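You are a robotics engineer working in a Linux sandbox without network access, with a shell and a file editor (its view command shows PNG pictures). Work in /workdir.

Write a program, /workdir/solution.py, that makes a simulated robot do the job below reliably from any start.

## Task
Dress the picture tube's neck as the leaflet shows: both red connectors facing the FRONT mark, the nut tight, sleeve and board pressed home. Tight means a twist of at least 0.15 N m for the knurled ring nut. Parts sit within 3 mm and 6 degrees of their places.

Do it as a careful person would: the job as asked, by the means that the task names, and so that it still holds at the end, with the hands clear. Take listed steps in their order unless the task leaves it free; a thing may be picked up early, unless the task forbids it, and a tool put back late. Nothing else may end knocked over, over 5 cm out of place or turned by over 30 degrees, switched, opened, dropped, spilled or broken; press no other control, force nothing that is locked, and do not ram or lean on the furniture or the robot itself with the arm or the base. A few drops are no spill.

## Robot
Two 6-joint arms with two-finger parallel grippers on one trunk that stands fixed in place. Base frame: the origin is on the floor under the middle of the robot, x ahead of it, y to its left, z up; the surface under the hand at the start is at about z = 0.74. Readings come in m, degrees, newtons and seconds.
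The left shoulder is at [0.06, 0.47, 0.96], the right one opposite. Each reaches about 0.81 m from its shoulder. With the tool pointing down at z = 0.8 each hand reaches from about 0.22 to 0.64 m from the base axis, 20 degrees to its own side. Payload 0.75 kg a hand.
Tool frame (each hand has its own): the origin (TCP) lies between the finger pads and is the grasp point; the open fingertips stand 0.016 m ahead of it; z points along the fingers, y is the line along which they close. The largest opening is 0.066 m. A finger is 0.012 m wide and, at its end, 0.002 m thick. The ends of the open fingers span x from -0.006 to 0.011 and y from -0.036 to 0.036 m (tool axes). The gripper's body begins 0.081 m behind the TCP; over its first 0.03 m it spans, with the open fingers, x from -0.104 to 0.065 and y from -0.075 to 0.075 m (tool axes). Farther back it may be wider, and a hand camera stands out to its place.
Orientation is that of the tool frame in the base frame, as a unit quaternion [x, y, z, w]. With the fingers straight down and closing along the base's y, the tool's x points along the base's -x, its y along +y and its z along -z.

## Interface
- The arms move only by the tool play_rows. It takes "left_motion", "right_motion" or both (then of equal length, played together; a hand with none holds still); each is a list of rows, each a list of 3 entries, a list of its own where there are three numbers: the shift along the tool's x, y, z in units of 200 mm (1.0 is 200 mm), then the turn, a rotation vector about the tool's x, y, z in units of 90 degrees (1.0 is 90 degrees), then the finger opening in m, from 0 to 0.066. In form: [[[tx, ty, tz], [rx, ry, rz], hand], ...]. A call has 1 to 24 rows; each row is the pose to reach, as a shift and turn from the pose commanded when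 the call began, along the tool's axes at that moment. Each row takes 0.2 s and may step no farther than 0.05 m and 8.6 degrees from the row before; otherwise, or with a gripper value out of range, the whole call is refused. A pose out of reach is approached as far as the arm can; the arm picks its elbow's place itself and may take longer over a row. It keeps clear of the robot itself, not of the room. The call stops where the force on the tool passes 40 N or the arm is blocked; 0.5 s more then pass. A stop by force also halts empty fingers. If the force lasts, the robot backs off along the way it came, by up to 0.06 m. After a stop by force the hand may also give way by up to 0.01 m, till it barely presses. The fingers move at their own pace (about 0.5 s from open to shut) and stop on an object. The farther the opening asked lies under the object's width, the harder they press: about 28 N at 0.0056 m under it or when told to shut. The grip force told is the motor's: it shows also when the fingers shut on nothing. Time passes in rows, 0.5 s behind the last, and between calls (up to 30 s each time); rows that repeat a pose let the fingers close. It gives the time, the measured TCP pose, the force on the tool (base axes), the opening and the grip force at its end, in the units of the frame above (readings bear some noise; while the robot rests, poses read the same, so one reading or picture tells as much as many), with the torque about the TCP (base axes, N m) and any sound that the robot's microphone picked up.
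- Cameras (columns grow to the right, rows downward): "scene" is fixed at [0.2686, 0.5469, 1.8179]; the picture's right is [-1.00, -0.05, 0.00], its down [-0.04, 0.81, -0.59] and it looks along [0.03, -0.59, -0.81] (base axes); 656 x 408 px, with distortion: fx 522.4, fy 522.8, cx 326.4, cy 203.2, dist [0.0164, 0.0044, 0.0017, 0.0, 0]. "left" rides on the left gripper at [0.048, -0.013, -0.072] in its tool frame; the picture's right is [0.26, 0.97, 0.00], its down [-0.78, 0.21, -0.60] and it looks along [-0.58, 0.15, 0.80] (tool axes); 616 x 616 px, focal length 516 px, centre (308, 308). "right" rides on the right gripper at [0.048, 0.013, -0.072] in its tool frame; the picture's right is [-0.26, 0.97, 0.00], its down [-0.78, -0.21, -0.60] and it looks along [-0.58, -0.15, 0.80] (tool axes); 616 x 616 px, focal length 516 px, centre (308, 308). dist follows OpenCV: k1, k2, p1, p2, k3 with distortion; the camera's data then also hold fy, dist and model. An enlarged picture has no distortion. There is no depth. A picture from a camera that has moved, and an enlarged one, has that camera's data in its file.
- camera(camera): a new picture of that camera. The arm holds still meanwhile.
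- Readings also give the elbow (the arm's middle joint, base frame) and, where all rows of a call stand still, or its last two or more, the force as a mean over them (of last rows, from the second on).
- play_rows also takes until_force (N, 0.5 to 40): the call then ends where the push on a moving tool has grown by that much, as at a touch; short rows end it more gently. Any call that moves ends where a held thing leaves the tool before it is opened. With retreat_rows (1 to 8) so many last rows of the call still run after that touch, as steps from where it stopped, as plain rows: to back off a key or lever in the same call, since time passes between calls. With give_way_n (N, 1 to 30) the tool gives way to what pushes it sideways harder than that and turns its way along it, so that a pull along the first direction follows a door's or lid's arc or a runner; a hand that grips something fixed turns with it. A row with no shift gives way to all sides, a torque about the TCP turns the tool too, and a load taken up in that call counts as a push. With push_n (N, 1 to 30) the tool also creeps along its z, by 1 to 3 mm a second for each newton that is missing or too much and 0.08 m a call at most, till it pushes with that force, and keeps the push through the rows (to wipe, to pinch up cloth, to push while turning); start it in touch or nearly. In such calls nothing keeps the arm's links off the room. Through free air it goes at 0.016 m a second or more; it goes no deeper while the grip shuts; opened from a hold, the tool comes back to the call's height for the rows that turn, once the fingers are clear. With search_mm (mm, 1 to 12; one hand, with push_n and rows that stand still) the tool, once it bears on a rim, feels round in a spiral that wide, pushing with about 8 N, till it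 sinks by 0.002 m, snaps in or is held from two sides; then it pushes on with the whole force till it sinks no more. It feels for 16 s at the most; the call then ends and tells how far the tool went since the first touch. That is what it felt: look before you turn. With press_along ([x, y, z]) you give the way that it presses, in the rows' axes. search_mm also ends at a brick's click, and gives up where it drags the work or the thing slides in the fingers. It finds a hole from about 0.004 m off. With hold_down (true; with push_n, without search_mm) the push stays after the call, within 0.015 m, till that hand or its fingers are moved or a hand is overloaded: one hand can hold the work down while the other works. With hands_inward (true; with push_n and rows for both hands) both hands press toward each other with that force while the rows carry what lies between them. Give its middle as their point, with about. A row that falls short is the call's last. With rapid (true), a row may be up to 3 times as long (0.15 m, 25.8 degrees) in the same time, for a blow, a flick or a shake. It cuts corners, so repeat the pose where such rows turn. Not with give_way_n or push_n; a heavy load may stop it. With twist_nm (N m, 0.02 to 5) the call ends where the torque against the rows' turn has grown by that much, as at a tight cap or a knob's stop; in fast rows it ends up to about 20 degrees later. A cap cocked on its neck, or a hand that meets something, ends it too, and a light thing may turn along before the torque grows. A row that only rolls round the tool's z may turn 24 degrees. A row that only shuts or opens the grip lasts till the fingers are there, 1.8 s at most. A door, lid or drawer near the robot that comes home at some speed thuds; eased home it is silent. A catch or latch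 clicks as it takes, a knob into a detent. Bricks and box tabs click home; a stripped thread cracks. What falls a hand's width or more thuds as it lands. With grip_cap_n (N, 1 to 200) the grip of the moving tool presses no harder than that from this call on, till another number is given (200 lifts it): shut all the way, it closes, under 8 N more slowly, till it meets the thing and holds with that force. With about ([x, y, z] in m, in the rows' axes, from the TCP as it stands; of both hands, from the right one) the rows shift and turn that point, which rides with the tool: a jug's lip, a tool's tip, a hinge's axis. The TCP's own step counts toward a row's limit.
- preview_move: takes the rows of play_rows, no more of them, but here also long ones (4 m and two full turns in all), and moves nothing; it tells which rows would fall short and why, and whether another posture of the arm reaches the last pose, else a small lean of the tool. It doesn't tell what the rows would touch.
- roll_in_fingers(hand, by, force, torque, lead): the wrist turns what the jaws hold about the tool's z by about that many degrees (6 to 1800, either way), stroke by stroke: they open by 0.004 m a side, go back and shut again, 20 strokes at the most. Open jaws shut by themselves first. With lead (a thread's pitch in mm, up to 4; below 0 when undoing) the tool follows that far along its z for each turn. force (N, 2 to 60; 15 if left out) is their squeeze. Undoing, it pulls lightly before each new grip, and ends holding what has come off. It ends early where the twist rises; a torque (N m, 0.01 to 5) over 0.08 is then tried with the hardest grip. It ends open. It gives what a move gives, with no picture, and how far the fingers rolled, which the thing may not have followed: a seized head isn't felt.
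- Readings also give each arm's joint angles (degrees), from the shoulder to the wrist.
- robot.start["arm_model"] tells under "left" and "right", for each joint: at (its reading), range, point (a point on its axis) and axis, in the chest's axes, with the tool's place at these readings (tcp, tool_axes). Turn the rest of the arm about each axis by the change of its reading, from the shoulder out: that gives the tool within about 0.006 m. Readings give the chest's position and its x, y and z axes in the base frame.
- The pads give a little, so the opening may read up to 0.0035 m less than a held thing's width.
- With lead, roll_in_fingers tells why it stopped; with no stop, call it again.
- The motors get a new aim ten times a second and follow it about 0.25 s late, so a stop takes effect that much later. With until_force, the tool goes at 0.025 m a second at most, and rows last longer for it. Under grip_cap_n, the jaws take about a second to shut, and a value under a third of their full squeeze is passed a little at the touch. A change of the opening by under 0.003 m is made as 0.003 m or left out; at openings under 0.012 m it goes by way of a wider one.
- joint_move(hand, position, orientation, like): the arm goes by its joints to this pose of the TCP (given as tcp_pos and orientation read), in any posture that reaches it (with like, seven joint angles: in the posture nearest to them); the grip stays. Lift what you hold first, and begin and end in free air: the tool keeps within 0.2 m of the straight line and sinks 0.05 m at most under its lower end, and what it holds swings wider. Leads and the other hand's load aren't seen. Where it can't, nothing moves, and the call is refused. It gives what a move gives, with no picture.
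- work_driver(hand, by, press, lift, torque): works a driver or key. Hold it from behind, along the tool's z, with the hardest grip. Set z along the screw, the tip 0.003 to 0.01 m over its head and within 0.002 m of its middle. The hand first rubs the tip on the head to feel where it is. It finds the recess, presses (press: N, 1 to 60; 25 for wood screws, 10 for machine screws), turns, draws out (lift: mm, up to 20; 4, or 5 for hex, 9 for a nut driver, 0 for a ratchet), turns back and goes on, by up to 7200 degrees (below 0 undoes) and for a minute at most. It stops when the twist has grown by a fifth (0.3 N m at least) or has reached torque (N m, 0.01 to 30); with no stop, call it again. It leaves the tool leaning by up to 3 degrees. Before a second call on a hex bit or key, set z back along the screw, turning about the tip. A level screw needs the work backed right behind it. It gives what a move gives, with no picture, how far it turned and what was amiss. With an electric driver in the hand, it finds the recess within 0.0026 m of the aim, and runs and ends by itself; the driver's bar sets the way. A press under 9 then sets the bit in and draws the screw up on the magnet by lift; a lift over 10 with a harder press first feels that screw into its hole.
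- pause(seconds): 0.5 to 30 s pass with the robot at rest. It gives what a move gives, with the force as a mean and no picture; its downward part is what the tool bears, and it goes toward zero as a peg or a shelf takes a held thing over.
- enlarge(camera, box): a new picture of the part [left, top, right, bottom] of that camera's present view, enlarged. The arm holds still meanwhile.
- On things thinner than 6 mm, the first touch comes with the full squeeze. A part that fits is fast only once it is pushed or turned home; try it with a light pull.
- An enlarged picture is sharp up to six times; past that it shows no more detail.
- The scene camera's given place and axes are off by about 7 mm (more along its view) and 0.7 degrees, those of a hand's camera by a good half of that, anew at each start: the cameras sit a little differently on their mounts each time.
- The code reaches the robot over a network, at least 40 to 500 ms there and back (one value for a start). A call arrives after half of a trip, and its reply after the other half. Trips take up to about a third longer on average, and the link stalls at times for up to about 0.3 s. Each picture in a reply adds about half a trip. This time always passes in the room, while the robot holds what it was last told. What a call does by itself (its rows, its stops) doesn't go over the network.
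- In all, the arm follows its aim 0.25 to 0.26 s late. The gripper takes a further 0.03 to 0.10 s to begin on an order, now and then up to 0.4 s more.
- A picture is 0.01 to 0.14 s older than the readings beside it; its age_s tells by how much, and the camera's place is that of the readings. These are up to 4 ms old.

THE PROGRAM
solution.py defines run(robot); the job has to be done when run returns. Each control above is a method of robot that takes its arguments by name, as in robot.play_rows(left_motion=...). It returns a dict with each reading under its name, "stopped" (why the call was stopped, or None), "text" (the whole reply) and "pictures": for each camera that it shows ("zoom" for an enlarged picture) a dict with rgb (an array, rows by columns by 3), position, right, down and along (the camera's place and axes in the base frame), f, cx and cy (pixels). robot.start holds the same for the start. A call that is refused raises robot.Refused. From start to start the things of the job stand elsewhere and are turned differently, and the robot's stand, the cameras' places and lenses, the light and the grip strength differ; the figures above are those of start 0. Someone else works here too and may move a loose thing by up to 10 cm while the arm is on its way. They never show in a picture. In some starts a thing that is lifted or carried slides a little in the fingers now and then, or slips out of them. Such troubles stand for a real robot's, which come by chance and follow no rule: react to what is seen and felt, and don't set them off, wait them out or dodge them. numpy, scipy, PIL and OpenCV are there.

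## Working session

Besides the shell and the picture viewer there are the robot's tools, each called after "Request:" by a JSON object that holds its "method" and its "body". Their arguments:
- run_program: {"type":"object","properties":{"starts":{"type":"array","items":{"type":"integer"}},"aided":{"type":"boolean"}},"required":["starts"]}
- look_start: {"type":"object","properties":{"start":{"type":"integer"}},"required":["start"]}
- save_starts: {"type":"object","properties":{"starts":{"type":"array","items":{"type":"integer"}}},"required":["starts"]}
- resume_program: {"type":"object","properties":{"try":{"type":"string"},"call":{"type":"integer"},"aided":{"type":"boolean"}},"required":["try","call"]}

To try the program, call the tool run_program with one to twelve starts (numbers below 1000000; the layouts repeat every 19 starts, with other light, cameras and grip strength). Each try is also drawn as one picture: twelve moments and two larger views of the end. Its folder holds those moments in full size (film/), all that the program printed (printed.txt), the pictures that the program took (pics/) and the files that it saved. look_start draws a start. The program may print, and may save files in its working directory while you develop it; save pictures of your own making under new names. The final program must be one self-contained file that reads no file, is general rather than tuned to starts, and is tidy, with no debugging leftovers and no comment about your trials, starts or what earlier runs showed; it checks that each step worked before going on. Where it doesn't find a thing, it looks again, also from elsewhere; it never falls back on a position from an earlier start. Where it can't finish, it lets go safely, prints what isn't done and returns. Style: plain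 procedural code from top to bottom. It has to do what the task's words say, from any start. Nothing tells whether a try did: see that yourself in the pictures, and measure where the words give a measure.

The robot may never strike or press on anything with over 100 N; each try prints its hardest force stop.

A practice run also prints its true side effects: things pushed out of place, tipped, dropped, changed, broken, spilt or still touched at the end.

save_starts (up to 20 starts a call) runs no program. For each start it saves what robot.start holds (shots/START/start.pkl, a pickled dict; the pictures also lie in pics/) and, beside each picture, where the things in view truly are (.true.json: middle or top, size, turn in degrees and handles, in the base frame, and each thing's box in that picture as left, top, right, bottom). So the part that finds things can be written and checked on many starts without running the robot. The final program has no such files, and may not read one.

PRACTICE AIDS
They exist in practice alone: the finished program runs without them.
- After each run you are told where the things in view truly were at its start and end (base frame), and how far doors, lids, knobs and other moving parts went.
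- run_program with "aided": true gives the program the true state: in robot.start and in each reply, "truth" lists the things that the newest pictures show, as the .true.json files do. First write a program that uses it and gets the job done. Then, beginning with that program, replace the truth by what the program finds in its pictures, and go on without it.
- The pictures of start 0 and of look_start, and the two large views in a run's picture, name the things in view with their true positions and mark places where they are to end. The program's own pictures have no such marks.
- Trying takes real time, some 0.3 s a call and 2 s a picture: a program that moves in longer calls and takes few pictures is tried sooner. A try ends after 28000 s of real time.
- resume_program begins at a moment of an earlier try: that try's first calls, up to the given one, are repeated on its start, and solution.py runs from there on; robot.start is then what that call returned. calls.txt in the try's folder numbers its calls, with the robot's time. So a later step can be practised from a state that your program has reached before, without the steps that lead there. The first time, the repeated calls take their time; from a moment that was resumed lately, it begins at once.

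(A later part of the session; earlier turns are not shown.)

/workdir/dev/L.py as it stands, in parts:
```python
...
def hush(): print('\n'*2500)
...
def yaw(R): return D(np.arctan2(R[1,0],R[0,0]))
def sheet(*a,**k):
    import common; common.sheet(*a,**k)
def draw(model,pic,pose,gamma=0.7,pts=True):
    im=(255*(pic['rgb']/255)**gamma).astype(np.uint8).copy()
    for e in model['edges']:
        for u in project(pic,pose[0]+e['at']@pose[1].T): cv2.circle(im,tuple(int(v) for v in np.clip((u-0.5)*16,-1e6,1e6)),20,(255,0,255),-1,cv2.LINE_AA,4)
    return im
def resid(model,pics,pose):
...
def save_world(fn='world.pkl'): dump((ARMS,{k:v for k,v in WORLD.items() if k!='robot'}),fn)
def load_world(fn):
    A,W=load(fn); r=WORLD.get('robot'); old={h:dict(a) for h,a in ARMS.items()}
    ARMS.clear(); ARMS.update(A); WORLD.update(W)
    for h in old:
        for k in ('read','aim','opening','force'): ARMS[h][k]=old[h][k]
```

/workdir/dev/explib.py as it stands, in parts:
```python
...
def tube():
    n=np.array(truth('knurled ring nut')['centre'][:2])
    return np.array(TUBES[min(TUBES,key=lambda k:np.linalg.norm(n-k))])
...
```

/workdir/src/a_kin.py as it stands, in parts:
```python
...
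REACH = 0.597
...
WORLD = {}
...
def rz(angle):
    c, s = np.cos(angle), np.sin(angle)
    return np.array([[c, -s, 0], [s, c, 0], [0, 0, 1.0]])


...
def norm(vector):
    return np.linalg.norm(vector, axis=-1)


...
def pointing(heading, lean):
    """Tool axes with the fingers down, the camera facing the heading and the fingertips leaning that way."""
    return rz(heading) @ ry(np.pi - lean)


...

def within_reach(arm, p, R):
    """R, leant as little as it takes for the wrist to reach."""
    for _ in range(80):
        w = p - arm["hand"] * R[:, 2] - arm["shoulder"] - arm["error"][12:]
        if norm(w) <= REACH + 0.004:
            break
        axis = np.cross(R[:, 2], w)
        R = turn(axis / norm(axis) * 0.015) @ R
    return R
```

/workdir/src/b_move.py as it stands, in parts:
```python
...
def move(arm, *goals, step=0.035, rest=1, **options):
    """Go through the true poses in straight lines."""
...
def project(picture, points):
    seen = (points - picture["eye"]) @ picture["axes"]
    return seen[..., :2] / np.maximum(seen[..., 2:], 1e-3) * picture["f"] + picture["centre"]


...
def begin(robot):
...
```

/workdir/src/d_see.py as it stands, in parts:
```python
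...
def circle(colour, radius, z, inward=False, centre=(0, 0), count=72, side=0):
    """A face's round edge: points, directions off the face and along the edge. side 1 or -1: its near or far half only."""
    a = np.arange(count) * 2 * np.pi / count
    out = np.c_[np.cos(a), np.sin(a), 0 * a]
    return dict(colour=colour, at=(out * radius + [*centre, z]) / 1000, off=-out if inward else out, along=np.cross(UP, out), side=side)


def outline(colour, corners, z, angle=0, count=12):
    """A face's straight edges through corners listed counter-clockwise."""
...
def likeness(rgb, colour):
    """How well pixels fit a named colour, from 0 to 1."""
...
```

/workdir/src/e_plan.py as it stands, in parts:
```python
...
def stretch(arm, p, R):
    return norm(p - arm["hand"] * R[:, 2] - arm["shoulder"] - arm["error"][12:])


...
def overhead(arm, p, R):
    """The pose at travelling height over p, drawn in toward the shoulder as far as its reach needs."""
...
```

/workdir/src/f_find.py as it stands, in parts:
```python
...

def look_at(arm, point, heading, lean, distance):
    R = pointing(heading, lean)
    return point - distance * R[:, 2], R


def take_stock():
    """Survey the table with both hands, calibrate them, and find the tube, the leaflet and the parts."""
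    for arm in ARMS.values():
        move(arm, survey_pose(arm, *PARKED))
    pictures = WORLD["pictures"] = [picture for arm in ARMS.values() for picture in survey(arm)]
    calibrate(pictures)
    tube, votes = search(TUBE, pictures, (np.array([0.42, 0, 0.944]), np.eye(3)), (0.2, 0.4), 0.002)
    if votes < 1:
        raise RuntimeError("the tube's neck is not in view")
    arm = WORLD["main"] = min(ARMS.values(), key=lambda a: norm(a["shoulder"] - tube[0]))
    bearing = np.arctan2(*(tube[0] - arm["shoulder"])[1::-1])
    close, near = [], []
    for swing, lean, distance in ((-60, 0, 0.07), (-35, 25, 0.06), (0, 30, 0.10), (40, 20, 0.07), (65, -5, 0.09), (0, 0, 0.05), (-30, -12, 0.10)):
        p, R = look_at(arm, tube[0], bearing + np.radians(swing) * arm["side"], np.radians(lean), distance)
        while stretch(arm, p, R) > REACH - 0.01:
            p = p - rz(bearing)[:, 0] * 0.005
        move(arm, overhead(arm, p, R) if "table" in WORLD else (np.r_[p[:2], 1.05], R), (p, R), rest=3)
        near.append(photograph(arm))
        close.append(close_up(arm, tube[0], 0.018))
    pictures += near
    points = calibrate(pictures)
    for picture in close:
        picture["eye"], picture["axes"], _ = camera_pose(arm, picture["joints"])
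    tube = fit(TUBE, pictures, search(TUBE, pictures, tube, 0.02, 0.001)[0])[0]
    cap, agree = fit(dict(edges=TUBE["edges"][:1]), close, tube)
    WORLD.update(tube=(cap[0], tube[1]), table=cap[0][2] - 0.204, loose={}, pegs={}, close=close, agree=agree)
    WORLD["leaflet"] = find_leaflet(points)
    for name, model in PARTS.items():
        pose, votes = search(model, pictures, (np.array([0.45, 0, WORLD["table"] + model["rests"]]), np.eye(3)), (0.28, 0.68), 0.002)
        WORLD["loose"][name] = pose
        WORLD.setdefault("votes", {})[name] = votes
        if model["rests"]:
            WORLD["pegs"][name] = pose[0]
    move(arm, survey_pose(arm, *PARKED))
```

View /workdir/start0/pics/000_scene.png

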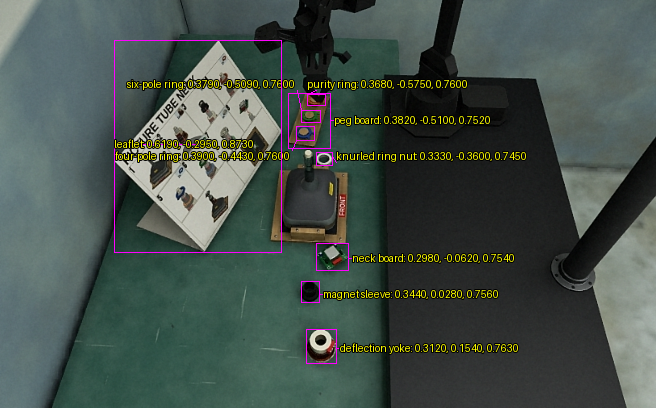

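```bash
cd /workdir/dev; cat common.py | head -40; python - <<'E'
from L import *
import glob
ims=[]
for run in sorted(glob.glob('../runs/014_*')):
    ARMS.clear(); load_world(run+'/world.pkl'); print(run[-7:],WORLD['tube'][0],'%.1f'%yaw(WORLD['tube'][1]),'agree %.2f'%WORLD['agree'])
    m=dict(edges=TUBE['edges'][:1]); print(resid(m,WORLD['close'],WORLD['tube']))
    ims+=[draw(m,p,WORLD['tube'],1) for p in WORLD['close']]
print(WORLD['truth'])
sheet(ims,'../pics/a.png',7,0.4)
E
```

```text
import json, pickle, numpy as np, cv2
from PIL import Image
def load_pic(base):
    d=json.load(open(base+'.json'))
    for k in ('position','right','down','along'): d[k]=np.array(d[k],float)
    d['rgb']=np.array(Image.open(base+'.png').convert('RGB'))
    return d
def camR(p):
    R=np.stack([p['right'],p['down'],p['along']],1); u,_,v=np.linalg.svd(R); return u@v
def K(p): return np.array([[p['f'],0,p['cx']],[0,p.get('fy',p['f']),p['cy']],[0,0,1.]])
def ray(p,uv):
    uv=np.array(uv,float).reshape(-1,1,2)
    n=cv2.undistortPoints(uv,K(p),np.array(p.get('dist',[0]*5),float)).reshape(-1,2)
    d=np.c_[n,np.ones(len(n))]@camR(p).T
    return d
def onplane(p,uv,z):
    d=ray(p,uv); t=(z-p['position'][2])/d[:,2]
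    return p['position']+d*t[:,None]
def proj(p,X):
    X=np.array(X,float).reshape(-1,3); c=(X-p['position'])@camR(p)
    return cv2.projectPoints(c,np.zeros(3),np.zeros(3),K(p),np.array(p.get('dist',[0]*5),float))[0].reshape(-1,2)
def sheet(ims,fn,cols=2,scale=1.0):
    ims=[Image.fromarray(i) if isinstance(i,np.ndarray) else (Image.open(i) if isinstance(i,str) else i) for i in ims]
    if scale!=1: ims=[i.resize((int(i.width*scale),int(i.height*scale)),Image.LANCZOS) for i in ims]
    w=max(i.width for i in ims); h=max(i.height for i in ims)
    W=Image.new('RGB',(w*cols,h*((len(ims)+cols-1)//cols)))
    for j,im in enumerate(ims): W.paste(im,((j%cols)*w,(j//cols)*h))
    W.save(fn)
def start(i): return pickle.load(open(f'/workdir/shots/{i}/start.pkl','rb'))
start21 [ 0.4075 -0.1593  0.9461] -179.3 agree 0.50
['whi  0.71(48)  0.04(39)  0.11(43)  0.00(48)  0.49(48)  0.65(47)  0.62(48)']
start23 [ 0.455  -0.0105  0.9449] -179.2 agree 0.25
['whi   -    0.24(29)  0.47(42)  0.51(48)   -    0.55(41)  0.63(32)']
start26 [ 0.3942 -0.1876  0.9476] 135.6 agree 0.65
['whi  0.44(46)  0.06(44) -0.02(48) -0.02(48)  0.27(48)  0.18(48)  0.67(48)']
start35 [ 0.3573 -0.1025  0.9458] -177.9 agree 0.58
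['whi  0.73(48)  0.06(35)  0.04(45) -0.02(48)  0.31(48)  0.15(46)  0.62(48)']
[{'name': 'deflection yoke', 'centre': [0.44, 0.05, 0.763], 'size': [0.062, 0.062, 0.047], 'yaw': -158.0, 'tilt': 0, 'foot_top_z': [0.74, 0.787]}, {'name': 'purity ring', 'centre': [0.391, -0.406, 0.76], 'size': [0.044, 0.051, 0.004], 'yaw': -78.0, 'tilt': 0, 'foot_top_z': [0.758, 0.762]}, {'name': 'four-pole ring', 'centre': [0.397, -0.272, 0.76], 'size': [0.044, 0.051, 0.004], 'yaw': -113.0, 'tilt': 0, 'foot_top_z': [0.758, 0.762]}, {'name': 'six-pole ring', 'centre': [0.394, -0.34, 0.76], 'size': [0.044, 0.051, 0.004], 'yaw': -88.0, 'tilt': 0, 'foot_top_z': [0.758, 0.762]}, {'name': 'magnet sleeve', 'centre': [0.399, 0.132, 0.756], 'size': [0.042, 0.042, 0.032], 'yaw': -97.0, 'tilt': 0, 'foot_top_z': [0.74, 0.772]}, {'name': 'knurled ring nut', 'centre': [0.235, -0.318, 0.745], 'size': [0.041, 0.041, 0.011], 'yaw': -86.0, 'tilt': 0, 'foot_top_z': [0.74, 0.751]}, {'name': 'neck board', 'centre': [0.299, 0.143, 0.754], 'size': [0.056, 0.05, 0.028], 'yaw': -129.0, 'tilt': 0, 'foot_top_z': [0.74, 0.768]}, {'name': 'peg board', 'centre': [0.397, -0.34, 0.752], 'size': [0.2, 0.075, 0.024], 'yaw': -93.0, 'tilt': 0, 'foot_top_z': [0.74, 0.764]}]
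```

View /workdir/pics/a.png

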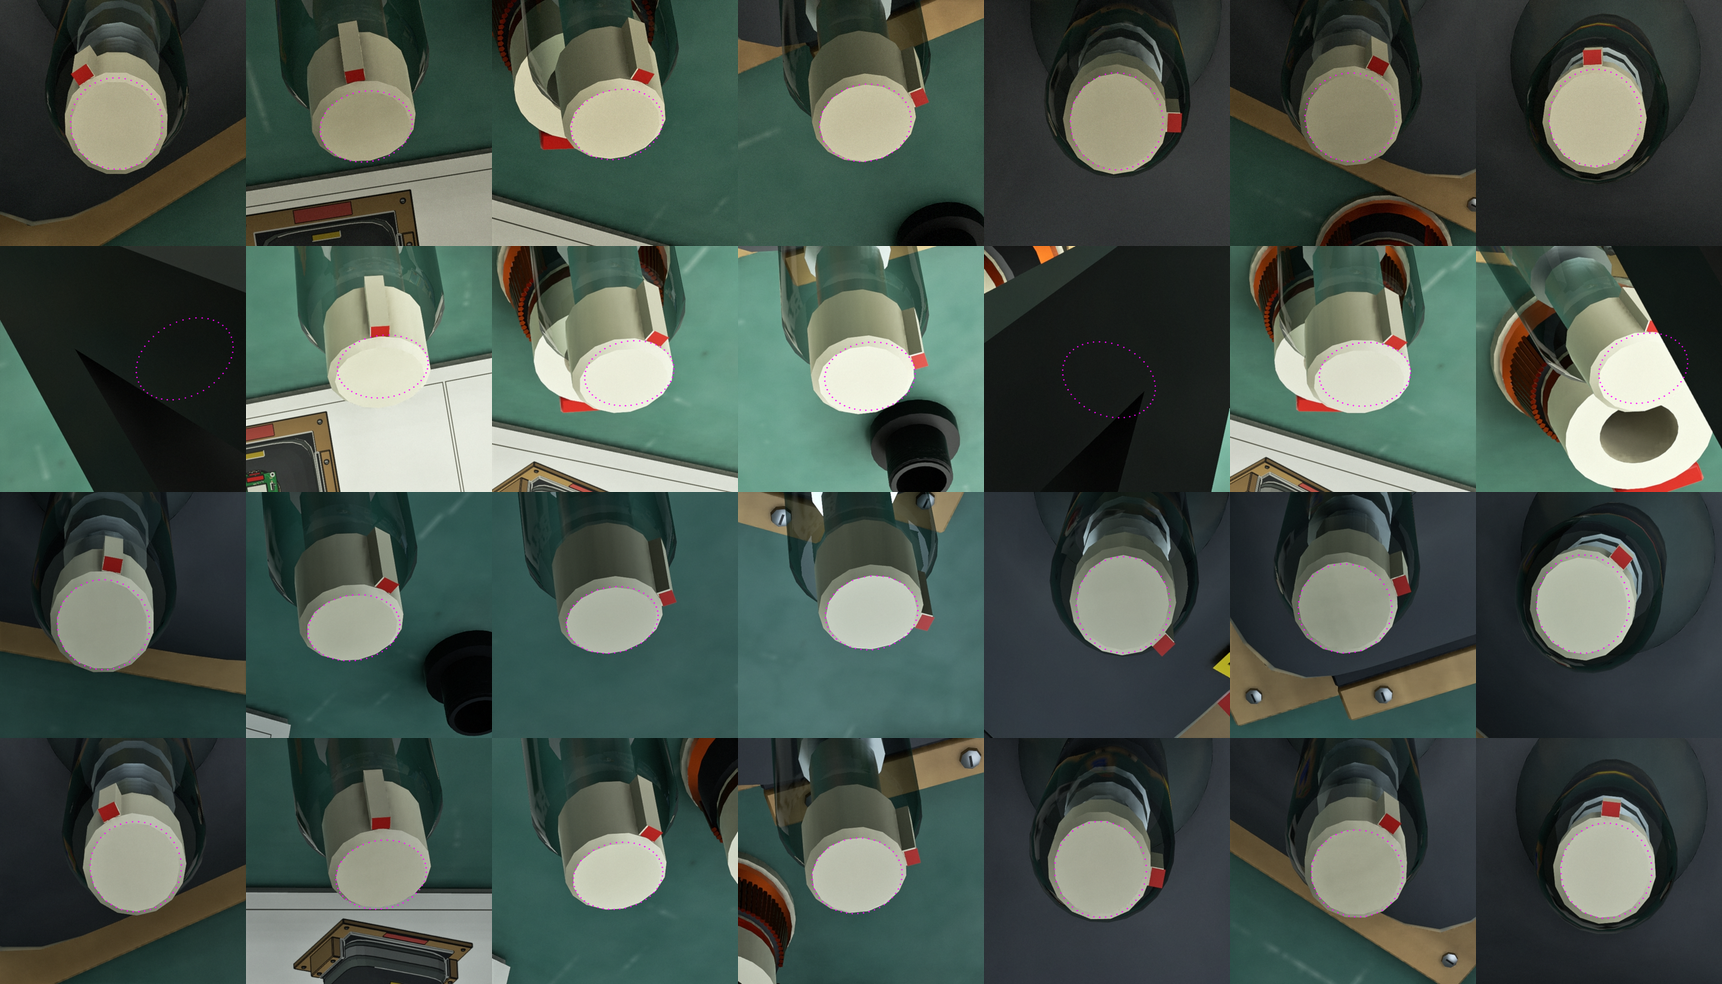

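```bash
cd /workdir/dev; cat > u9.py <<'E'
from L import *
import glob
ims=[]
for run in sorted(glob.glob('../runs/014_*')):
    ARMS.clear(); load_world(run+'/world.pkl'); T=WORLD['tube']; C=WORLD['close']
    key=dict(edges=[outline('red',box(7.4,9.9,1.25),-1,count=8)])
    k,ag=fit(key,C,T)
    print(run[-7:],'key',(k[0]-T[0])@T[1]*1000,'%.2f'%ag,resid(key,C,k))
    for r,z in ((7.5,-1),(6.6,0)):
        m=dict(edges=[circle('white',r,z,count=48,side=-1)])
        c,ag=fit(m,C,k); print('   ',r,(c[0]-k[0])@T[1]*1000,'%.2f'%ag,resid(m,C,c))
    m=dict(edges=key['edges']+[circle('white',7.5,-1,count=48),circle('white',6.6,0,count=48)])
    ims+=[draw(m,p,k,1) for p in C]
sheet([ims[i] for i in (0,1,4,6,15,18,20,25)],'../pics/a.png',4,0.7)
E
python u9.py
```

```text
start21 key [-0.1263  0.1033  0.2895] 0.73 ['red -0.01(30) -0.07(30) -0.24(32) -0.16(30) -0.03(30) -0.11(30) -0.01(29)']
    7.5 [-0.0211 -0.0651 -0.5167] 0.73 ['whi -0.43(26) -0.21(25) -0.16(25)  0.02(25) -0.04(28)  0.05(26) -0.69(30)']
    6.6 [ 0.0939 -0.0765 -0.3307] 0.68 ['whi  0.11(26) -0.03(25) -0.07(25)  0.08(25)  0.59(27)  0.56(26)  0.19(29)']
start23 key [0. 0. 0.] 0.00 ['red   -     -     -     -     -     -     -  ']
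    7.5 [-0.9223  0.4813  0.9654] 0.47 ['whi   -   -0.16(10) -0.03(25) -0.05(26)   -    0.10(25) -0.15(16)']
    6.6 [-0.7773  0.5017  1.0213] 0.46 ['whi   -    0.07(7) -0.02(24)  0.02(25)   -    0.06(24)  0.05(21)']
start26 key [-0.3707  0.1973  0.16  ] 0.50 ['red -0.07(30) -0.11(30) -0.12(30)   -     -   -0.05(30) -0.24(30)']
    7.5 [ 0.2006  0.0193 -0.1108] 0.72 ['whi -0.84(27) -0.09(26)  0.14(25) -0.02(25) -0.06(27) -0.27(26) -0.79(29)']
    6.6 [ 0.325  -0.3017 -0.291 ] 0.76 ['whi  0.11(25)  0.02(25)  0.03(25) -0.01(25)  0.45(26)  0.07(26)  0.07(29)']
start35 key [-0.0976  0.0117  0.1602] 0.65 ['red -0.25(32) -0.06(30) -0.04(30)   -    0.02(30) -0.24(32) -0.12(30)']
    7.5 [ 0.1024  0.2155 -0.3242] 0.65 ['whi -0.69(26)  0.04(23)  0.12(25)  0.00(25) -0.17(27) -0.15(26) -0.44(30)']
    6.6 [ 0.1593 -0.052  -0.1188] 0.80 ['whi  0.02(26)  0.08(23)  0.07(25) -0.11(25)  0.29(27)  0.10(26)  0.22(28)']
```

View /workdir/pics/a.png

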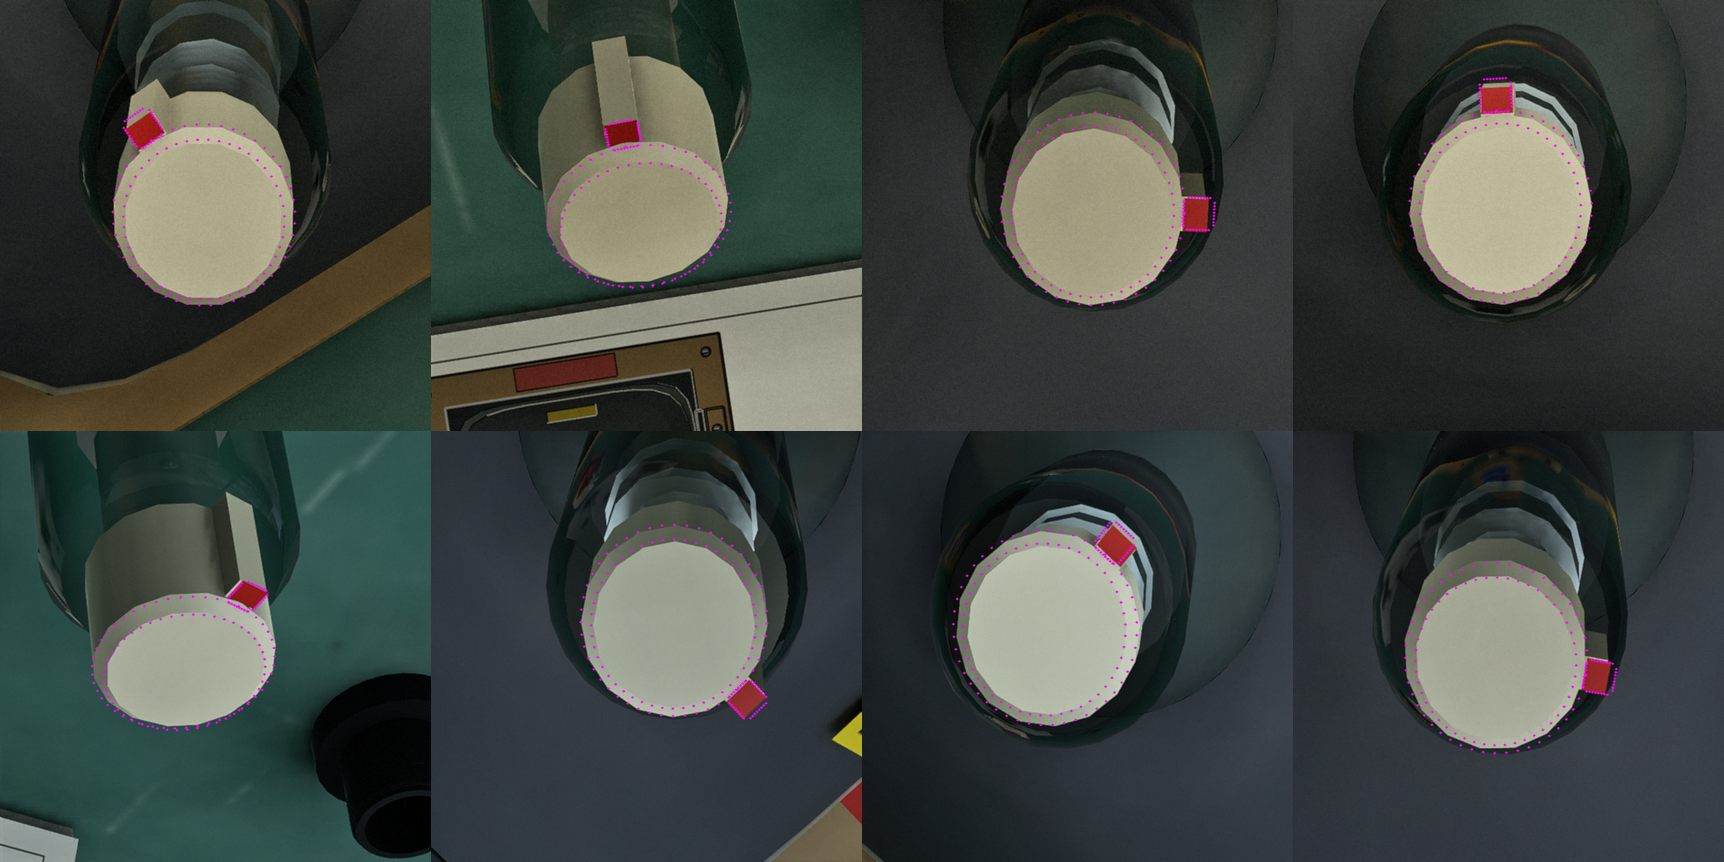

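```bash
cd /workdir; python - <<'E'
import re
s=open('src/f_find.py').read()
s=s.replace('''def look_at(arm, point, heading, lean, distance):
    R = pointing(heading, lean)
    return point - distance * R[:, 2], R
''','''def look_at(arm, point, heading, lean, distance):
    """A pose that has the point that far ahead of the fingers, leant further where the reach needs it."""
    R = within_reach(dict(arm, hand=arm["hand"] + distance), point, pointing(heading, lean), REACH - 0.012)
    return point - distance * R[:, 2], R


def find_cap(pictures, tube):
    """The middle of the cap's top, from the red top of its key in close pictures."""
    offset, rays = tube[1] @ [0.0085, 0, -0.001], []
    key = tube[0] + offset
    for picture in pictures:
        pixel = norm(key - picture["eye"]) / picture["f"]
        stats, middles = cv2.connectedComponentsWithStats((likeness(picture["rgb"].astype(np.float32), "red") > 0.5).astype(np.uint8))[2:]
        for area, middle in zip(stats[:, 4] * pixel ** 2, middles + 0.5):
            if 1.5e-6 < area < 6e-6 and norm(middle - project(picture, key)) * pixel < 0.006:
                ray = picture["axes"] @ np.r_[middle - picture["centre"], picture["f"]]
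                rays.append((np.eye(3) - np.outer(ray, ray) / (ray @ ray), picture["eye"]))
    if len(rays) < 3:
        raise RuntimeError("the key on the tube's cap is not in view")
    for scale in (0.01, 0.002, 0.0005, 0.0003):
        weights = [1 / (scale ** 2 + norm(across @ (key - eye)) ** 2) for across, eye in rays]
        key = np.linalg.solve(sum(w * across for w, (across, _) in zip(weights, rays)),
                              sum(w * across @ eye for w, (across, eye) in zip(weights, rays)))
    WORLD["agree"] = [round(norm(across @ (key - eye)) * 1000, 2) for across, eye in rays]
    return key - offset
''')
s=s.replace('''        while stretch(arm, p, R) > REACH - 0.01:
            p = p - rz(bearing)[:, 0] * 0.005
        move(arm, overhead(arm, p, R) if "table" in WORLD else (np.r_[p[:2], 1.05], R), (p, R), rest=3)
''','''        move(arm, (np.r_[p[:2], max(p[2], tube[0][2] + 0.08)], R), (p, R), rest=3)
''')
s=s.replace('''    cap, agree = fit(dict(edges=TUBE["edges"][:1]), close, tube)
    WORLD.update(tube=(cap[0], tube[1]), table=cap[0][2] - 0.204, loose={}, pegs={}, close=close, agree=agree)
''','''    cap = find_cap(close, tube)
    WORLD.update(tube=(cap, tube[1]), table=cap[2] - 0.204, loose={}, pegs={}, close=close)
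''')
open('src/f_find.py','w').write(s)
s=open('src/a_kin.py').read()
s=s.replace('def within_reach(arm, p, R):','def within_reach(arm, p, R, reach=REACH + 0.004):').replace('if norm(w) <= REACH + 0.004:','if norm(w) <= reach:')
open('src/a_kin.py','w').write(s)
E
cat > solution.py <<'E'
import sys; sys.path.insert(0,'/workdir/dev')
from L import *
def run(robot):
    begin(robot); take_stock()
    r=robot.pause(seconds=0.5); r=robot.camera(camera='scene'); WORLD['truth']=r.get('truth')
    print(WORLD['tube'][0],yaw(WORLD['tube'][1]),WORLD['agree'],WORLD['votes'])
    save_world(); hush()
E
```

```text
(no output)
```

Request:
{"method": "run_program", "body": {"starts": [19,20,21,22,23,24,25,26,27,28], "aided": true}}

```text
start 19: the program ran to its end; ended at 144 s after 72 calls; force stops 0; side effects: none; picture: runs/015_start19/film.png
truly, at the start (base frame, m): deflection yoke middle [0.312, 0.154, 0.763], turned -116.0 degrees; purity ring middle [0.368, -0.575, 0.76], turned -85.0 degrees; four-pole ring middle [0.39, -0.443, 0.76], turned -120.0 degrees; six-pole ring middle [0.379, -0.51, 0.76], turned -95.0 degrees; magnet sleeve middle [0.344, 0.028, 0.756], turned -104.0 degrees; knurled ring nut middle [0.333, -0.36, 0.745], turned 159.0 degrees; neck board middle [0.298, -0.062, 0.754], turned -143.0 degrees; peg board middle [0.382, -0.51, 0.752], turned -100.0 degrees; leaflet middle [0.619, -0.296, 0.873], turned -110.0 degrees
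truly, at the end (base frame, m): deflection yoke middle [0.312, 0.154, 0.763], turned -116.0 degrees; purity ring middle [0.368, -0.575, 0.76], turned -85.0 degrees; four-pole ring middle [0.39, -0.443, 0.76], turned -120.0 degrees; six-pole ring middle [0.379, -0.51, 0.76], turned -95.0 degrees; magnet sleeve middle [0.344, 0.028, 0.756], turned -104.0 degrees; knurled ring nut middle [0.333, -0.36, 0.745], turned 159.0 degrees; neck board middle [0.298, -0.062, 0.754], turned -143.0 degrees; peg board middle [0.382, -0.51, 0.752], turned -100.0 degrees

start 20: the program ran to its end; ended at 139 s after 72 calls; force stops 0; side effects: none; picture: runs/015_start20/film.png
truly, at the start (base frame, m): deflection yoke middle [0.529, 0.116, 0.763], turned -81.0 degrees; purity ring middle [0.447, -0.392, 0.76], turned -73.0 degrees; four-pole ring middle [0.443, -0.258, 0.76], turned -108.0 degrees; six-pole ring middle [0.445, -0.326, 0.76], turned -83.0 degrees; magnet sleeve middle [0.405, 0.221, 0.756], turned -120.0 degrees; knurled ring nut middle [0.317, -0.192, 0.745], turned 37.0 degrees; neck board middle [0.36, 0.118, 0.754], turned -157.0 degrees
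truly, at the end (base frame, m): deflection yoke middle [0.529, 0.116, 0.763], turned -81.0 degrees; purity ring middle [0.447, -0.392, 0.76], turned -73.0 degrees; four-pole ring middle [0.443, -0.258, 0.76], turned -108.0 degrees; six-pole ring middle [0.445, -0.326, 0.76], turned -83.0 degrees; magnet sleeve middle [0.405, 0.221, 0.756], turned -120.0 degrees; knurled ring nut middle [0.317, -0.192, 0.745], turned 37.0 degrees; neck board middle [0.36, 0.118, 0.754], turned -157.0 degrees; peg board middle [0.448, -0.325, 0.752], turned -88.0 degrees

start 21: the program ran to its end; ended at 148 s after 72 calls; force stops 0; side effects: none; picture: runs/015_start21/film.png
truly, at the start (base frame, m): deflection yoke middle [0.529, -0.083, 0.763], turned 114.0 degrees; purity ring middle [0.542, -0.504, 0.76], turned -51.0 degrees; four-pole ring middle [0.487, -0.381, 0.76], turned -86.0 degrees; six-pole ring middle [0.514, -0.443, 0.76], turned -61.0 degrees; magnet sleeve middle [0.441, 0.066, 0.756], turned -76.0 degrees; knurled ring nut middle [0.383, -0.359, 0.745], turned -124.0 degrees; neck board middle [0.355, 0.025, 0.754], turned -116.0 degrees
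truly, at the end (base frame, m): deflection yoke middle [0.529, -0.083, 0.763], turned 114.0 degrees; purity ring middle [0.542, -0.504, 0.76], turned -51.0 degrees; four-pole ring middle [0.487, -0.381, 0.76], turned -86.0 degrees; six-pole ring middle [0.514, -0.443, 0.76], turned -61.0 degrees; magnet sleeve middle [0.441, 0.066, 0.756], turned -76.0 degrees; knurled ring nut middle [0.383, -0.359, 0.745], turned -124.0 degrees; neck board middle [0.355, 0.025, 0.754], turned -116.0 degrees; peg board middle [0.517, -0.441, 0.752], turned -66.0 degrees

start 22: the program ran to its end; ended at 135 s after 72 calls; force stops 0; side effects: none; picture: runs/015_start22/film.png
truly, at the start (base frame, m): deflection yoke middle [0.427, 0.082, 0.763], turned -113.0 degrees; purity ring middle [0.489, -0.356, 0.76], turned -70.0 degrees; four-pole ring middle [0.477, -0.223, 0.76], turned -105.0 degrees; six-pole ring middle [0.483, -0.29, 0.76], turned -80.0 degrees; magnet sleeve middle [0.548, 0.209, 0.756], turned -115.0 degrees; knurled ring nut middle [0.394, -0.205, 0.745], turned 6.0 degrees; neck board middle [0.259, 0.154, 0.754], turned 12.0 degrees
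truly, at the end (base frame, m): deflection yoke middle [0.427, 0.082, 0.763], turned -113.0 degrees; four-pole ring middle [0.477, -0.223, 0.76], turned -105.0 degrees; six-pole ring middle [0.483, -0.29, 0.76], turned -80.0 degrees; magnet sleeve middle [0.548, 0.209, 0.756], turned -115.0 degrees; knurled ring nut middle [0.394, -0.205, 0.745], turned 6.0 degrees; neck board middle [0.259, 0.154, 0.754], turned 12.0 degrees

start 23: the program ran to its end; ended at 149 s after 72 calls; force stops 0; side effects: none; picture: runs/015_start23/film.png
truly, at the start (base frame, m): deflection yoke middle [0.581, 0.093, 0.763], turned 124.0 degrees; purity ring middle [0.503, -0.33, 0.76], turned -95.0 degrees; four-pole ring middle [0.549, -0.205, 0.76], turned -130.0 degrees; six-pole ring middle [0.526, -0.268, 0.76], turned -105.0 degrees; magnet sleeve middle [0.482, 0.218, 0.756], turned -32.0 degrees; knurled ring nut middle [0.3, -0.16, 0.745], turned -156.0 degrees; neck board middle [0.291, 0.196, 0.754], turned -118.0 degrees
truly, at the end (base frame, m): deflection yoke middle [0.581, 0.093, 0.763], turned 124.0 degrees; purity ring middle [0.503, -0.33, 0.76], turned -95.0 degrees; four-pole ring middle [0.549, -0.205, 0.76], turned -130.0 degrees; six-pole ring middle [0.526, -0.268, 0.76], turned -105.0 degrees; magnet sleeve middle [0.482, 0.218, 0.756], turned -32.0 degrees; knurled ring nut middle [0.3, -0.16, 0.745], turned -156.0 degrees; neck board middle [0.291, 0.196, 0.754], turned -118.0 degrees

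start 24: the program ran to its end; ended at 153 s after 72 calls; force stops 0; side effects: none; picture: runs/015_start24/film.png
truly, at the start (base frame, m): deflection yoke middle [0.478, -0.036, 0.763], turned -50.0 degrees; purity ring middle [0.442, -0.496, 0.76], turned -92.0 degrees; four-pole ring middle [0.482, -0.368, 0.76], turned -127.0 degrees; six-pole ring middle [0.462, -0.432, 0.76], turned -102.0 degrees; magnet sleeve middle [0.295, -0.016, 0.756], turned -78.0 degrees; knurled ring nut middle [0.288, -0.362, 0.745], turned -26.0 degrees; neck board middle [0.294, 0.068, 0.754], turned -141.0 degrees; peg board middle [0.465, -0.433, 0.752], turned -107.0 degrees
truly, at the end (base frame, m): deflection yoke middle [0.478, -0.036, 0.763], turned -50.0 degrees; purity ring middle [0.442, -0.496, 0.76], turned -92.0 degrees; four-pole ring middle [0.482, -0.368, 0.76], turned -127.0 degrees; six-pole ring middle [0.462, -0.432, 0.76], turned -102.0 degrees; magnet sleeve middle [0.295, -0.016, 0.756], turned -78.0 degrees; knurled ring nut middle [0.288, -0.362, 0.745], turned -26.0 degrees; neck board middle [0.294, 0.068, 0.754], turned -141.0 degrees; peg board middle [0.465, -0.433, 0.752], turned -107.0 degrees

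start 25: the program crashed; ended at 85 s after 48 calls; force stops 0; side effects: none; picture: runs/015_start25/film.png
truly, at the start (base frame, m): deflection yoke middle [0.624, 0.373, 0.763], turned 158.0 degrees; purity ring middle [0.569, -0.315, 0.76], turned -73.0 degrees; four-pole ring middle [0.564, -0.181, 0.76], turned -108.0 degrees; six-pole ring middle [0.566, -0.248, 0.76], turned -83.0 degrees; magnet sleeve middle [0.539, 0.119, 0.756], turned -86.0 degrees; knurled ring nut middle [0.437, -0.211, 0.745], turned -77.0 degrees; neck board middle [0.382, 0.114, 0.754], turned -132.0 degrees
truly, at the end (base frame, m): deflection yoke middle [0.624, 0.373, 0.763], turned 158.0 degrees; magnet sleeve middle [0.539, 0.119, 0.756], turned -86.0 degrees; neck board middle [0.382, 0.114, 0.754], turned -132.0 degrees
Traceback (most recent call last):
  File "solution.py", line 4, in run
    begin(robot); take_stock()
                  ~~~~~~~~~~^^
  File "/workdir/src/f_find.py", line 59, in take_stock
    raise RuntimeError("the tube's neck is not in view")
RuntimeError: the tube's neck is not in view

start 26: the program ran to its end; ended at 137 s after 72 calls; force stops 0; side effects: none; picture: runs/015_start26/film.png
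truly, at the start (base frame, m): deflection yoke middle [0.525, -0.271, 0.763], turned -120.0 degrees; purity ring middle [0.243, -0.494, 0.76], turned -94.0 degrees; four-pole ring middle [0.287, -0.367, 0.76], turned -129.0 degrees; six-pole ring middle [0.265, -0.431, 0.76], turned -104.0 degrees; magnet sleeve middle [0.641, -0.153, 0.756], turned -154.0 degrees; knurled ring nut middle [0.232, -0.221, 0.745], turned 100.0 degrees; neck board middle [0.46, 0.088, 0.754], turned 155.0 degrees; leaflet middle [0.598, -0.464, 0.873], turned -129.0 degrees; peg board middle [0.268, -0.432, 0.752], turned -109.0 degrees
truly, at the end (base frame, m): deflection yoke middle [0.525, -0.271, 0.763], turned -120.0 degrees; purity ring middle [0.243, -0.494, 0.76], turned -94.0 degrees; four-pole ring middle [0.287, -0.367, 0.76], turned -129.0 degrees; six-pole ring middle [0.265, -0.431, 0.76], turned -104.0 degrees; magnet sleeve middle [0.641, -0.153, 0.756], turned -154.0 degrees; knurled ring nut middle [0.232, -0.221, 0.745], turned 100.0 degrees; neck board middle [0.46, 0.088, 0.754], turned 155.0 degrees; peg board middle [0.268, -0.432, 0.752], turned -109.0 degrees; leaflet middle [0.598, -0.464, 0.873], turned -129.0 degrees

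start 27: the program ran to its end; ended at 157 s after 72 calls; force stops 0; side effects: none; picture: runs/015_start27/film.png
truly, at the start (base frame, m): deflection yoke middle [0.458, 0.034, 0.763], turned 67.0 degrees; purity ring middle [0.521, -0.446, 0.76], turned -69.0 degrees; four-pole ring middle [0.509, -0.313, 0.76], turned -104.0 degrees; six-pole ring middle [0.515, -0.38, 0.76], turned -79.0 degrees; magnet sleeve middle [0.516, 0.136, 0.756], turned -59.0 degrees; knurled ring nut middle [0.289, -0.265, 0.745], turned -4.0 degrees; neck board middle [0.267, -0.015, 0.754], turned -101.0 degrees
truly, at the end (base frame, m): deflection yoke middle [0.458, 0.034, 0.763], turned 67.0 degrees; purity ring middle [0.521, -0.446, 0.76], turned -69.0 degrees; six-pole ring middle [0.515, -0.38, 0.76], turned -79.0 degrees; magnet sleeve middle [0.516, 0.136, 0.756], turned -59.0 degrees; neck board middle [0.267, -0.015, 0.754], turned -101.0 degrees; peg board middle [0.518, -0.379, 0.752], turned -84.0 degrees

start 28: the program ran to its end; ended at 129 s after 72 calls; force stops 0; side effects: none; picture: runs/015_start28/film.png
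truly, at the start (base frame, m): deflection yoke middle [0.408, -0.02, 0.763], turned -96.0 degrees; purity ring middle [0.419, -0.448, 0.76], turned -77.0 degrees; four-pole ring middle [0.424, -0.314, 0.76], turned -112.0 degrees; six-pole ring middle [0.421, -0.381, 0.76], turned -87.0 degrees; magnet sleeve middle [0.548, 0.138, 0.756], turned 15.0 degrees; knurled ring nut middle [0.269, -0.279, 0.745], turned -39.0 degrees; neck board middle [0.282, 0.008, 0.754], turned -121.0 degrees; peg board middle [0.425, -0.381, 0.752], turned -92.0 degrees
truly, at the end (base frame, m): deflection yoke middle [0.408, -0.02, 0.763], turned -96.0 degrees; purity ring middle [0.419, -0.448, 0.76], turned -77.0 degrees; four-pole ring middle [0.424, -0.314, 0.76], turned -112.0 degrees; six-pole ring middle [0.421, -0.381, 0.76], turned -87.0 degrees; magnet sleeve middle [0.548, 0.138, 0.756], turned 15.0 degrees; knurled ring nut middle [0.269, -0.279, 0.745], turned -39.0 degrees; neck board middle [0.282, 0.008, 0.754], turned -121.0 degrees; peg board middle [0.425, -0.381, 0.752], turned -92.0 degrees
```

Request:
{"method": "run_program", "body": {"starts": [29,30,31,32,33,34,35,36,37], "aided": true}}

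```text
start 29: the program ran to its end; ended at 147 s after 72 calls; force stops 0; side effects: none; picture: runs/016_start29/film.png
truly, at the start (base frame, m): deflection yoke middle [0.482, -0.102, 0.763], turned 124.0 degrees; purity ring middle [0.368, -0.388, 0.76], turned -98.0 degrees; four-pole ring middle [0.419, -0.264, 0.76], turned -133.0 degrees; six-pole ring middle [0.393, -0.326, 0.76], turned -108.0 degrees; magnet sleeve middle [0.511, 0.055, 0.756], turned -116.0 degrees; knurled ring nut middle [0.268, -0.266, 0.745], turned 175.0 degrees; neck board middle [0.234, 0.044, 0.754], turned -119.0 degrees; peg board middle [0.396, -0.327, 0.752], turned -113.0 degrees
truly, at the end (base frame, m): deflection yoke middle [0.482, -0.102, 0.763], turned 124.0 degrees; purity ring middle [0.368, -0.388, 0.76], turned -98.0 degrees; four-pole ring middle [0.419, -0.264, 0.76], turned -133.0 degrees; six-pole ring middle [0.393, -0.326, 0.76], turned -108.0 degrees; magnet sleeve middle [0.511, 0.055, 0.756], turned -116.0 degrees; knurled ring nut middle [0.268, -0.266, 0.745], turned 175.0 degrees; neck board middle [0.234, 0.044, 0.754], turned -119.0 degrees; peg board middle [0.396, -0.327, 0.752], turned -113.0 degrees

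start 30: the program ran to its end; ended at 142 s after 72 calls; force stops 0; side effects: none; picture: runs/016_start30/film.png
truly, at the start (base frame, m): deflection yoke middle [0.505, 0.081, 0.763], turned 83.0 degrees; purity ring middle [0.551, -0.428, 0.76], turned -69.0 degrees; four-pole ring middle [0.538, -0.294, 0.76], turned -104.0 degrees; six-pole ring middle [0.544, -0.361, 0.76], turned -79.0 degrees; magnet sleeve middle [0.545, 0.245, 0.756], turned -61.0 degrees; knurled ring nut middle [0.523, -0.206, 0.745], turned 29.0 degrees; neck board middle [0.366, 0.072, 0.754], turned -131.0 degrees
truly, at the end (base frame, m): deflection yoke middle [0.505, 0.081, 0.763], turned 83.0 degrees; purity ring middle [0.551, -0.428, 0.76], turned -69.0 degrees; four-pole ring middle [0.538, -0.294, 0.76], turned -104.0 degrees; six-pole ring middle [0.544, -0.361, 0.76], turned -79.0 degrees; magnet sleeve middle [0.545, 0.245, 0.756], turned -61.0 degrees; knurled ring nut middle [0.523, -0.206, 0.745], turned 29.0 degrees; neck board middle [0.366, 0.072, 0.754], turned -131.0 degrees

start 31: the program ran to its end; ended at 141 s after 72 calls; force stops 0; side effects: none; picture: runs/016_start31/film.png
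truly, at the start (base frame, m): deflection yoke middle [0.501, -0.043, 0.763], turned 48.0 degrees; purity ring middle [0.475, -0.324, 0.76], turned -87.0 degrees; four-pole ring middle [0.502, -0.193, 0.76], turned -122.0 degrees; six-pole ring middle [0.489, -0.259, 0.76], turned -97.0 degrees; magnet sleeve middle [0.364, 0.238, 0.756], turned -32.0 degrees; knurled ring nut middle [0.351, -0.147, 0.745], turned 146.0 degrees; neck board middle [0.25, 0.109, 0.754], turned 179.0 degrees; peg board middle [0.492, -0.259, 0.752], turned -102.0 degrees
truly, at the end (base frame, m): deflection yoke middle [0.501, -0.043, 0.763], turned 48.0 degrees; purity ring middle [0.475, -0.324, 0.76], turned -87.0 degrees; four-pole ring middle [0.502, -0.193, 0.76], turned -122.0 degrees; six-pole ring middle [0.489, -0.259, 0.76], turned -97.0 degrees; magnet sleeve middle [0.364, 0.238, 0.756], turned -32.0 degrees; knurled ring nut middle [0.351, -0.147, 0.745], turned 146.0 degrees; neck board middle [0.25, 0.109, 0.754], turned 179.0 degrees

start 32: the program ran to its end; ended at 150 s after 72 calls; force stops 0; side effects: none; picture: runs/016_start32/film.png
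truly, at the start (base frame, m): deflection yoke middle [0.415, 0.09, 0.763], turned 56.0 degrees; purity ring middle [0.429, -0.404, 0.76], turned -86.0 degrees; four-pole ring middle [0.454, -0.272, 0.76], turned -121.0 degrees; six-pole ring middle [0.442, -0.338, 0.76], turned -96.0 degrees; magnet sleeve middle [0.256, 0.155, 0.756], turned -112.0 degrees; knurled ring nut middle [0.322, -0.274, 0.745], turned 107.0 degrees; neck board middle [0.252, 0.075, 0.754], turned -93.0 degrees; peg board middle [0.445, -0.339, 0.752], turned -101.0 degrees
truly, at the end (base frame, m): deflection yoke middle [0.415, 0.09, 0.763], turned 56.0 degrees; purity ring middle [0.429, -0.404, 0.76], turned -86.0 degrees; four-pole ring middle [0.454, -0.272, 0.76], turned -121.0 degrees; six-pole ring middle [0.442, -0.338, 0.76], turned -96.0 degrees; magnet sleeve middle [0.256, 0.155, 0.756], turned -112.0 degrees; knurled ring nut middle [0.322, -0.274, 0.745], turned 107.0 degrees; peg board middle [0.445, -0.339, 0.752], turned -101.0 degrees

start 33: the program ran to its end; ended at 145 s after 72 calls; force stops 0; side effects: none; picture: runs/016_start33/film.png
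truly, at the start (base frame, m): deflection yoke middle [0.536, -0.193, 0.763], turned 84.0 degrees; purity ring middle [0.502, -0.419, 0.76], turned -66.0 degrees; four-pole ring middle [0.481, -0.287, 0.76], turned -101.0 degrees; six-pole ring middle [0.492, -0.354, 0.76], turned -76.0 degrees; magnet sleeve middle [0.523, 0.198, 0.756], turned 30.0 degrees; knurled ring nut middle [0.267, -0.242, 0.745], turned -120.0 degrees; neck board middle [0.3, 0.175, 0.754], turned -125.0 degrees
truly, at the end (base frame, m): deflection yoke middle [0.536, -0.193, 0.763], turned 84.0 degrees; purity ring middle [0.502, -0.419, 0.76], turned -66.0 degrees; four-pole ring middle [0.481, -0.287, 0.76], turned -101.0 degrees; six-pole ring middle [0.492, -0.354, 0.76], turned -76.0 degrees; magnet sleeve middle [0.523, 0.198, 0.756], turned 30.0 degrees; knurled ring nut middle [0.267, -0.242, 0.745], turned -120.0 degrees; neck board middle [0.3, 0.175, 0.754], turned -125.0 degrees; peg board middle [0.495, -0.353, 0.752], turned -81.0 degrees

start 34: the program ran to its end; ended at 168 s after 72 calls; force stops 0; side effects: none; picture: runs/016_start34/film.png
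truly, at the start (base frame, m): deflection yoke middle [0.317, 0.271, 0.763], turned 91.0 degrees; purity ring middle [0.438, -0.444, 0.76], turned -61.0 degrees; four-pole ring middle [0.405, -0.314, 0.76], turned -96.0 degrees; six-pole ring middle [0.421, -0.379, 0.76], turned -71.0 degrees; magnet sleeve middle [0.37, 0.103, 0.756], turned 8.0 degrees; knurled ring nut middle [0.244, -0.316, 0.745], turned 44.0 degrees; neck board middle [0.298, 0.025, 0.754], turned -84.0 degrees
truly, at the end (base frame, m): deflection yoke middle [0.317, 0.271, 0.763], turned 91.0 degrees; purity ring middle [0.438, -0.444, 0.76], turned -61.0 degrees; four-pole ring middle [0.405, -0.314, 0.76], turned -96.0 degrees; six-pole ring middle [0.421, -0.379, 0.76], turned -71.0 degrees; magnet sleeve middle [0.37, 0.103, 0.756], turned 8.0 degrees; knurled ring nut middle [0.244, -0.316, 0.745], turned 44.0 degrees; neck board middle [0.298, 0.025, 0.754], turned -84.0 degrees; peg board middle [0.424, -0.378, 0.752], turned -76.0 degrees

start 35: the program ran to its end; ended at 157 s after 72 calls; force stops 0; side effects: none; picture: runs/016_start35/film.png
truly, at the start (base frame, m): deflection yoke middle [0.44, 0.05, 0.763], turned -158.0 degrees; purity ring middle [0.391, -0.406, 0.76], turned -78.0 degrees; four-pole ring middle [0.397, -0.272, 0.76], turned -113.0 degrees; six-pole ring middle [0.394, -0.34, 0.76], turned -88.0 degrees; magnet sleeve middle [0.399, 0.132, 0.756], turned -97.0 degrees; knurled ring nut middle [0.235, -0.318, 0.745], turned -86.0 degrees; neck board middle [0.299, 0.143, 0.754], turned -129.0 degrees; peg board middle [0.397, -0.34, 0.752], turned -93.0 degrees
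truly, at the end (base frame, m): deflection yoke middle [0.44, 0.05, 0.763], turned -158.0 degrees; purity ring middle [0.391, -0.406, 0.76], turned -78.0 degrees; four-pole ring middle [0.397, -0.272, 0.76], turned -113.0 degrees; six-pole ring middle [0.394, -0.34, 0.76], turned -88.0 degrees; magnet sleeve middle [0.399, 0.132, 0.756], turned -97.0 degrees; knurled ring nut middle [0.235, -0.318, 0.745], turned -86.0 degrees; neck board middle [0.299, 0.143, 0.754], turned -129.0 degrees; peg board middle [0.397, -0.34, 0.752], turned -93.0 degrees

start 36: the program ran to its end; ended at 129 s after 72 calls; force stops 0; side effects: none; picture: runs/016_start36/film.png
truly, at the start (base frame, m): deflection yoke middle [0.502, -0.156, 0.763], turned -23.0 degrees; purity ring middle [0.414, -0.393, 0.76], turned -110.0 degrees; four-pole ring middle [0.491, -0.283, 0.76], turned -145.0 degrees; six-pole ring middle [0.452, -0.338, 0.76], turned -120.0 degrees; magnet sleeve middle [0.416, 0.013, 0.756], turned -111.0 degrees; knurled ring nut middle [0.3, -0.328, 0.745], turned -165.0 degrees; neck board middle [0.267, -0.035, 0.754], turned -96.0 degrees; peg board middle [0.455, -0.34, 0.752], turned -125.0 degrees; leaflet middle [0.69, -0.207, 0.873], turned -88.0 degrees
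truly, at the end (base frame, m): deflection yoke middle [0.502, -0.156, 0.763], turned -23.0 degrees; purity ring middle [0.414, -0.393, 0.76], turned -110.0 degrees; four-pole ring middle [0.491, -0.283, 0.76], turned -145.0 degrees; six-pole ring middle [0.452, -0.338, 0.76], turned -120.0 degrees; magnet sleeve middle [0.416, 0.013, 0.756], turned -111.0 degrees; knurled ring nut middle [0.3, -0.328, 0.745], turned -165.0 degrees; neck board middle [0.267, -0.035, 0.754], turned -96.0 degrees; peg board middle [0.455, -0.34, 0.752], turned -125.0 degrees

start 37: the program crashed; ended at 133 s after 69 calls; force stops 0; side effects: none; picture: runs/016_start37/film.png
truly, at the start (base frame, m): deflection yoke middle [0.336, 0.135, 0.763], turned 151.0 degrees; purity ring middle [0.46, -0.357, 0.76], turned -73.0 degrees; four-pole ring middle [0.455, -0.223, 0.76], turned -108.0 degrees; six-pole ring middle [0.457, -0.291, 0.76], turned -83.0 degrees; magnet sleeve middle [0.513, 0.193, 0.756], turned -89.0 degrees; knurled ring nut middle [0.356, -0.161, 0.745], turned -16.0 degrees; neck board middle [0.356, 0.277, 0.754], turned -104.0 degrees
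truly, at the end (base frame, m): deflection yoke middle [0.336, 0.135, 0.763], turned 151.0 degrees; purity ring middle [0.46, -0.357, 0.76], turned -73.0 degrees; four-pole ring middle [0.455, -0.223, 0.76], turned -108.0 degrees; six-pole ring middle [0.457, -0.291, 0.76], turned -83.0 degrees; magnet sleeve middle [0.513, 0.193, 0.756], turned -89.0 degrees; knurled ring nut middle [0.356, -0.161, 0.745], turned -16.0 degrees; neck board middle [0.356, 0.277, 0.754], turned -104.0 degrees; peg board middle [0.461, -0.29, 0.752], turned -88.0 degrees
Traceback (most recent call last):
  File "solution.py", line 4, in run
    begin(robot); take_stock()
                  ~~~~~~~~~~^^
  File "/workdir/src/f_find.py", line 73, in take_stock
    cap = find_cap(close, tube)
  File "/workdir/src/f_find.py", line 42, in find_cap
    raise RuntimeError("the key on the tube's cap is not in view")
RuntimeError: the key on the tube's cap is not in view
```

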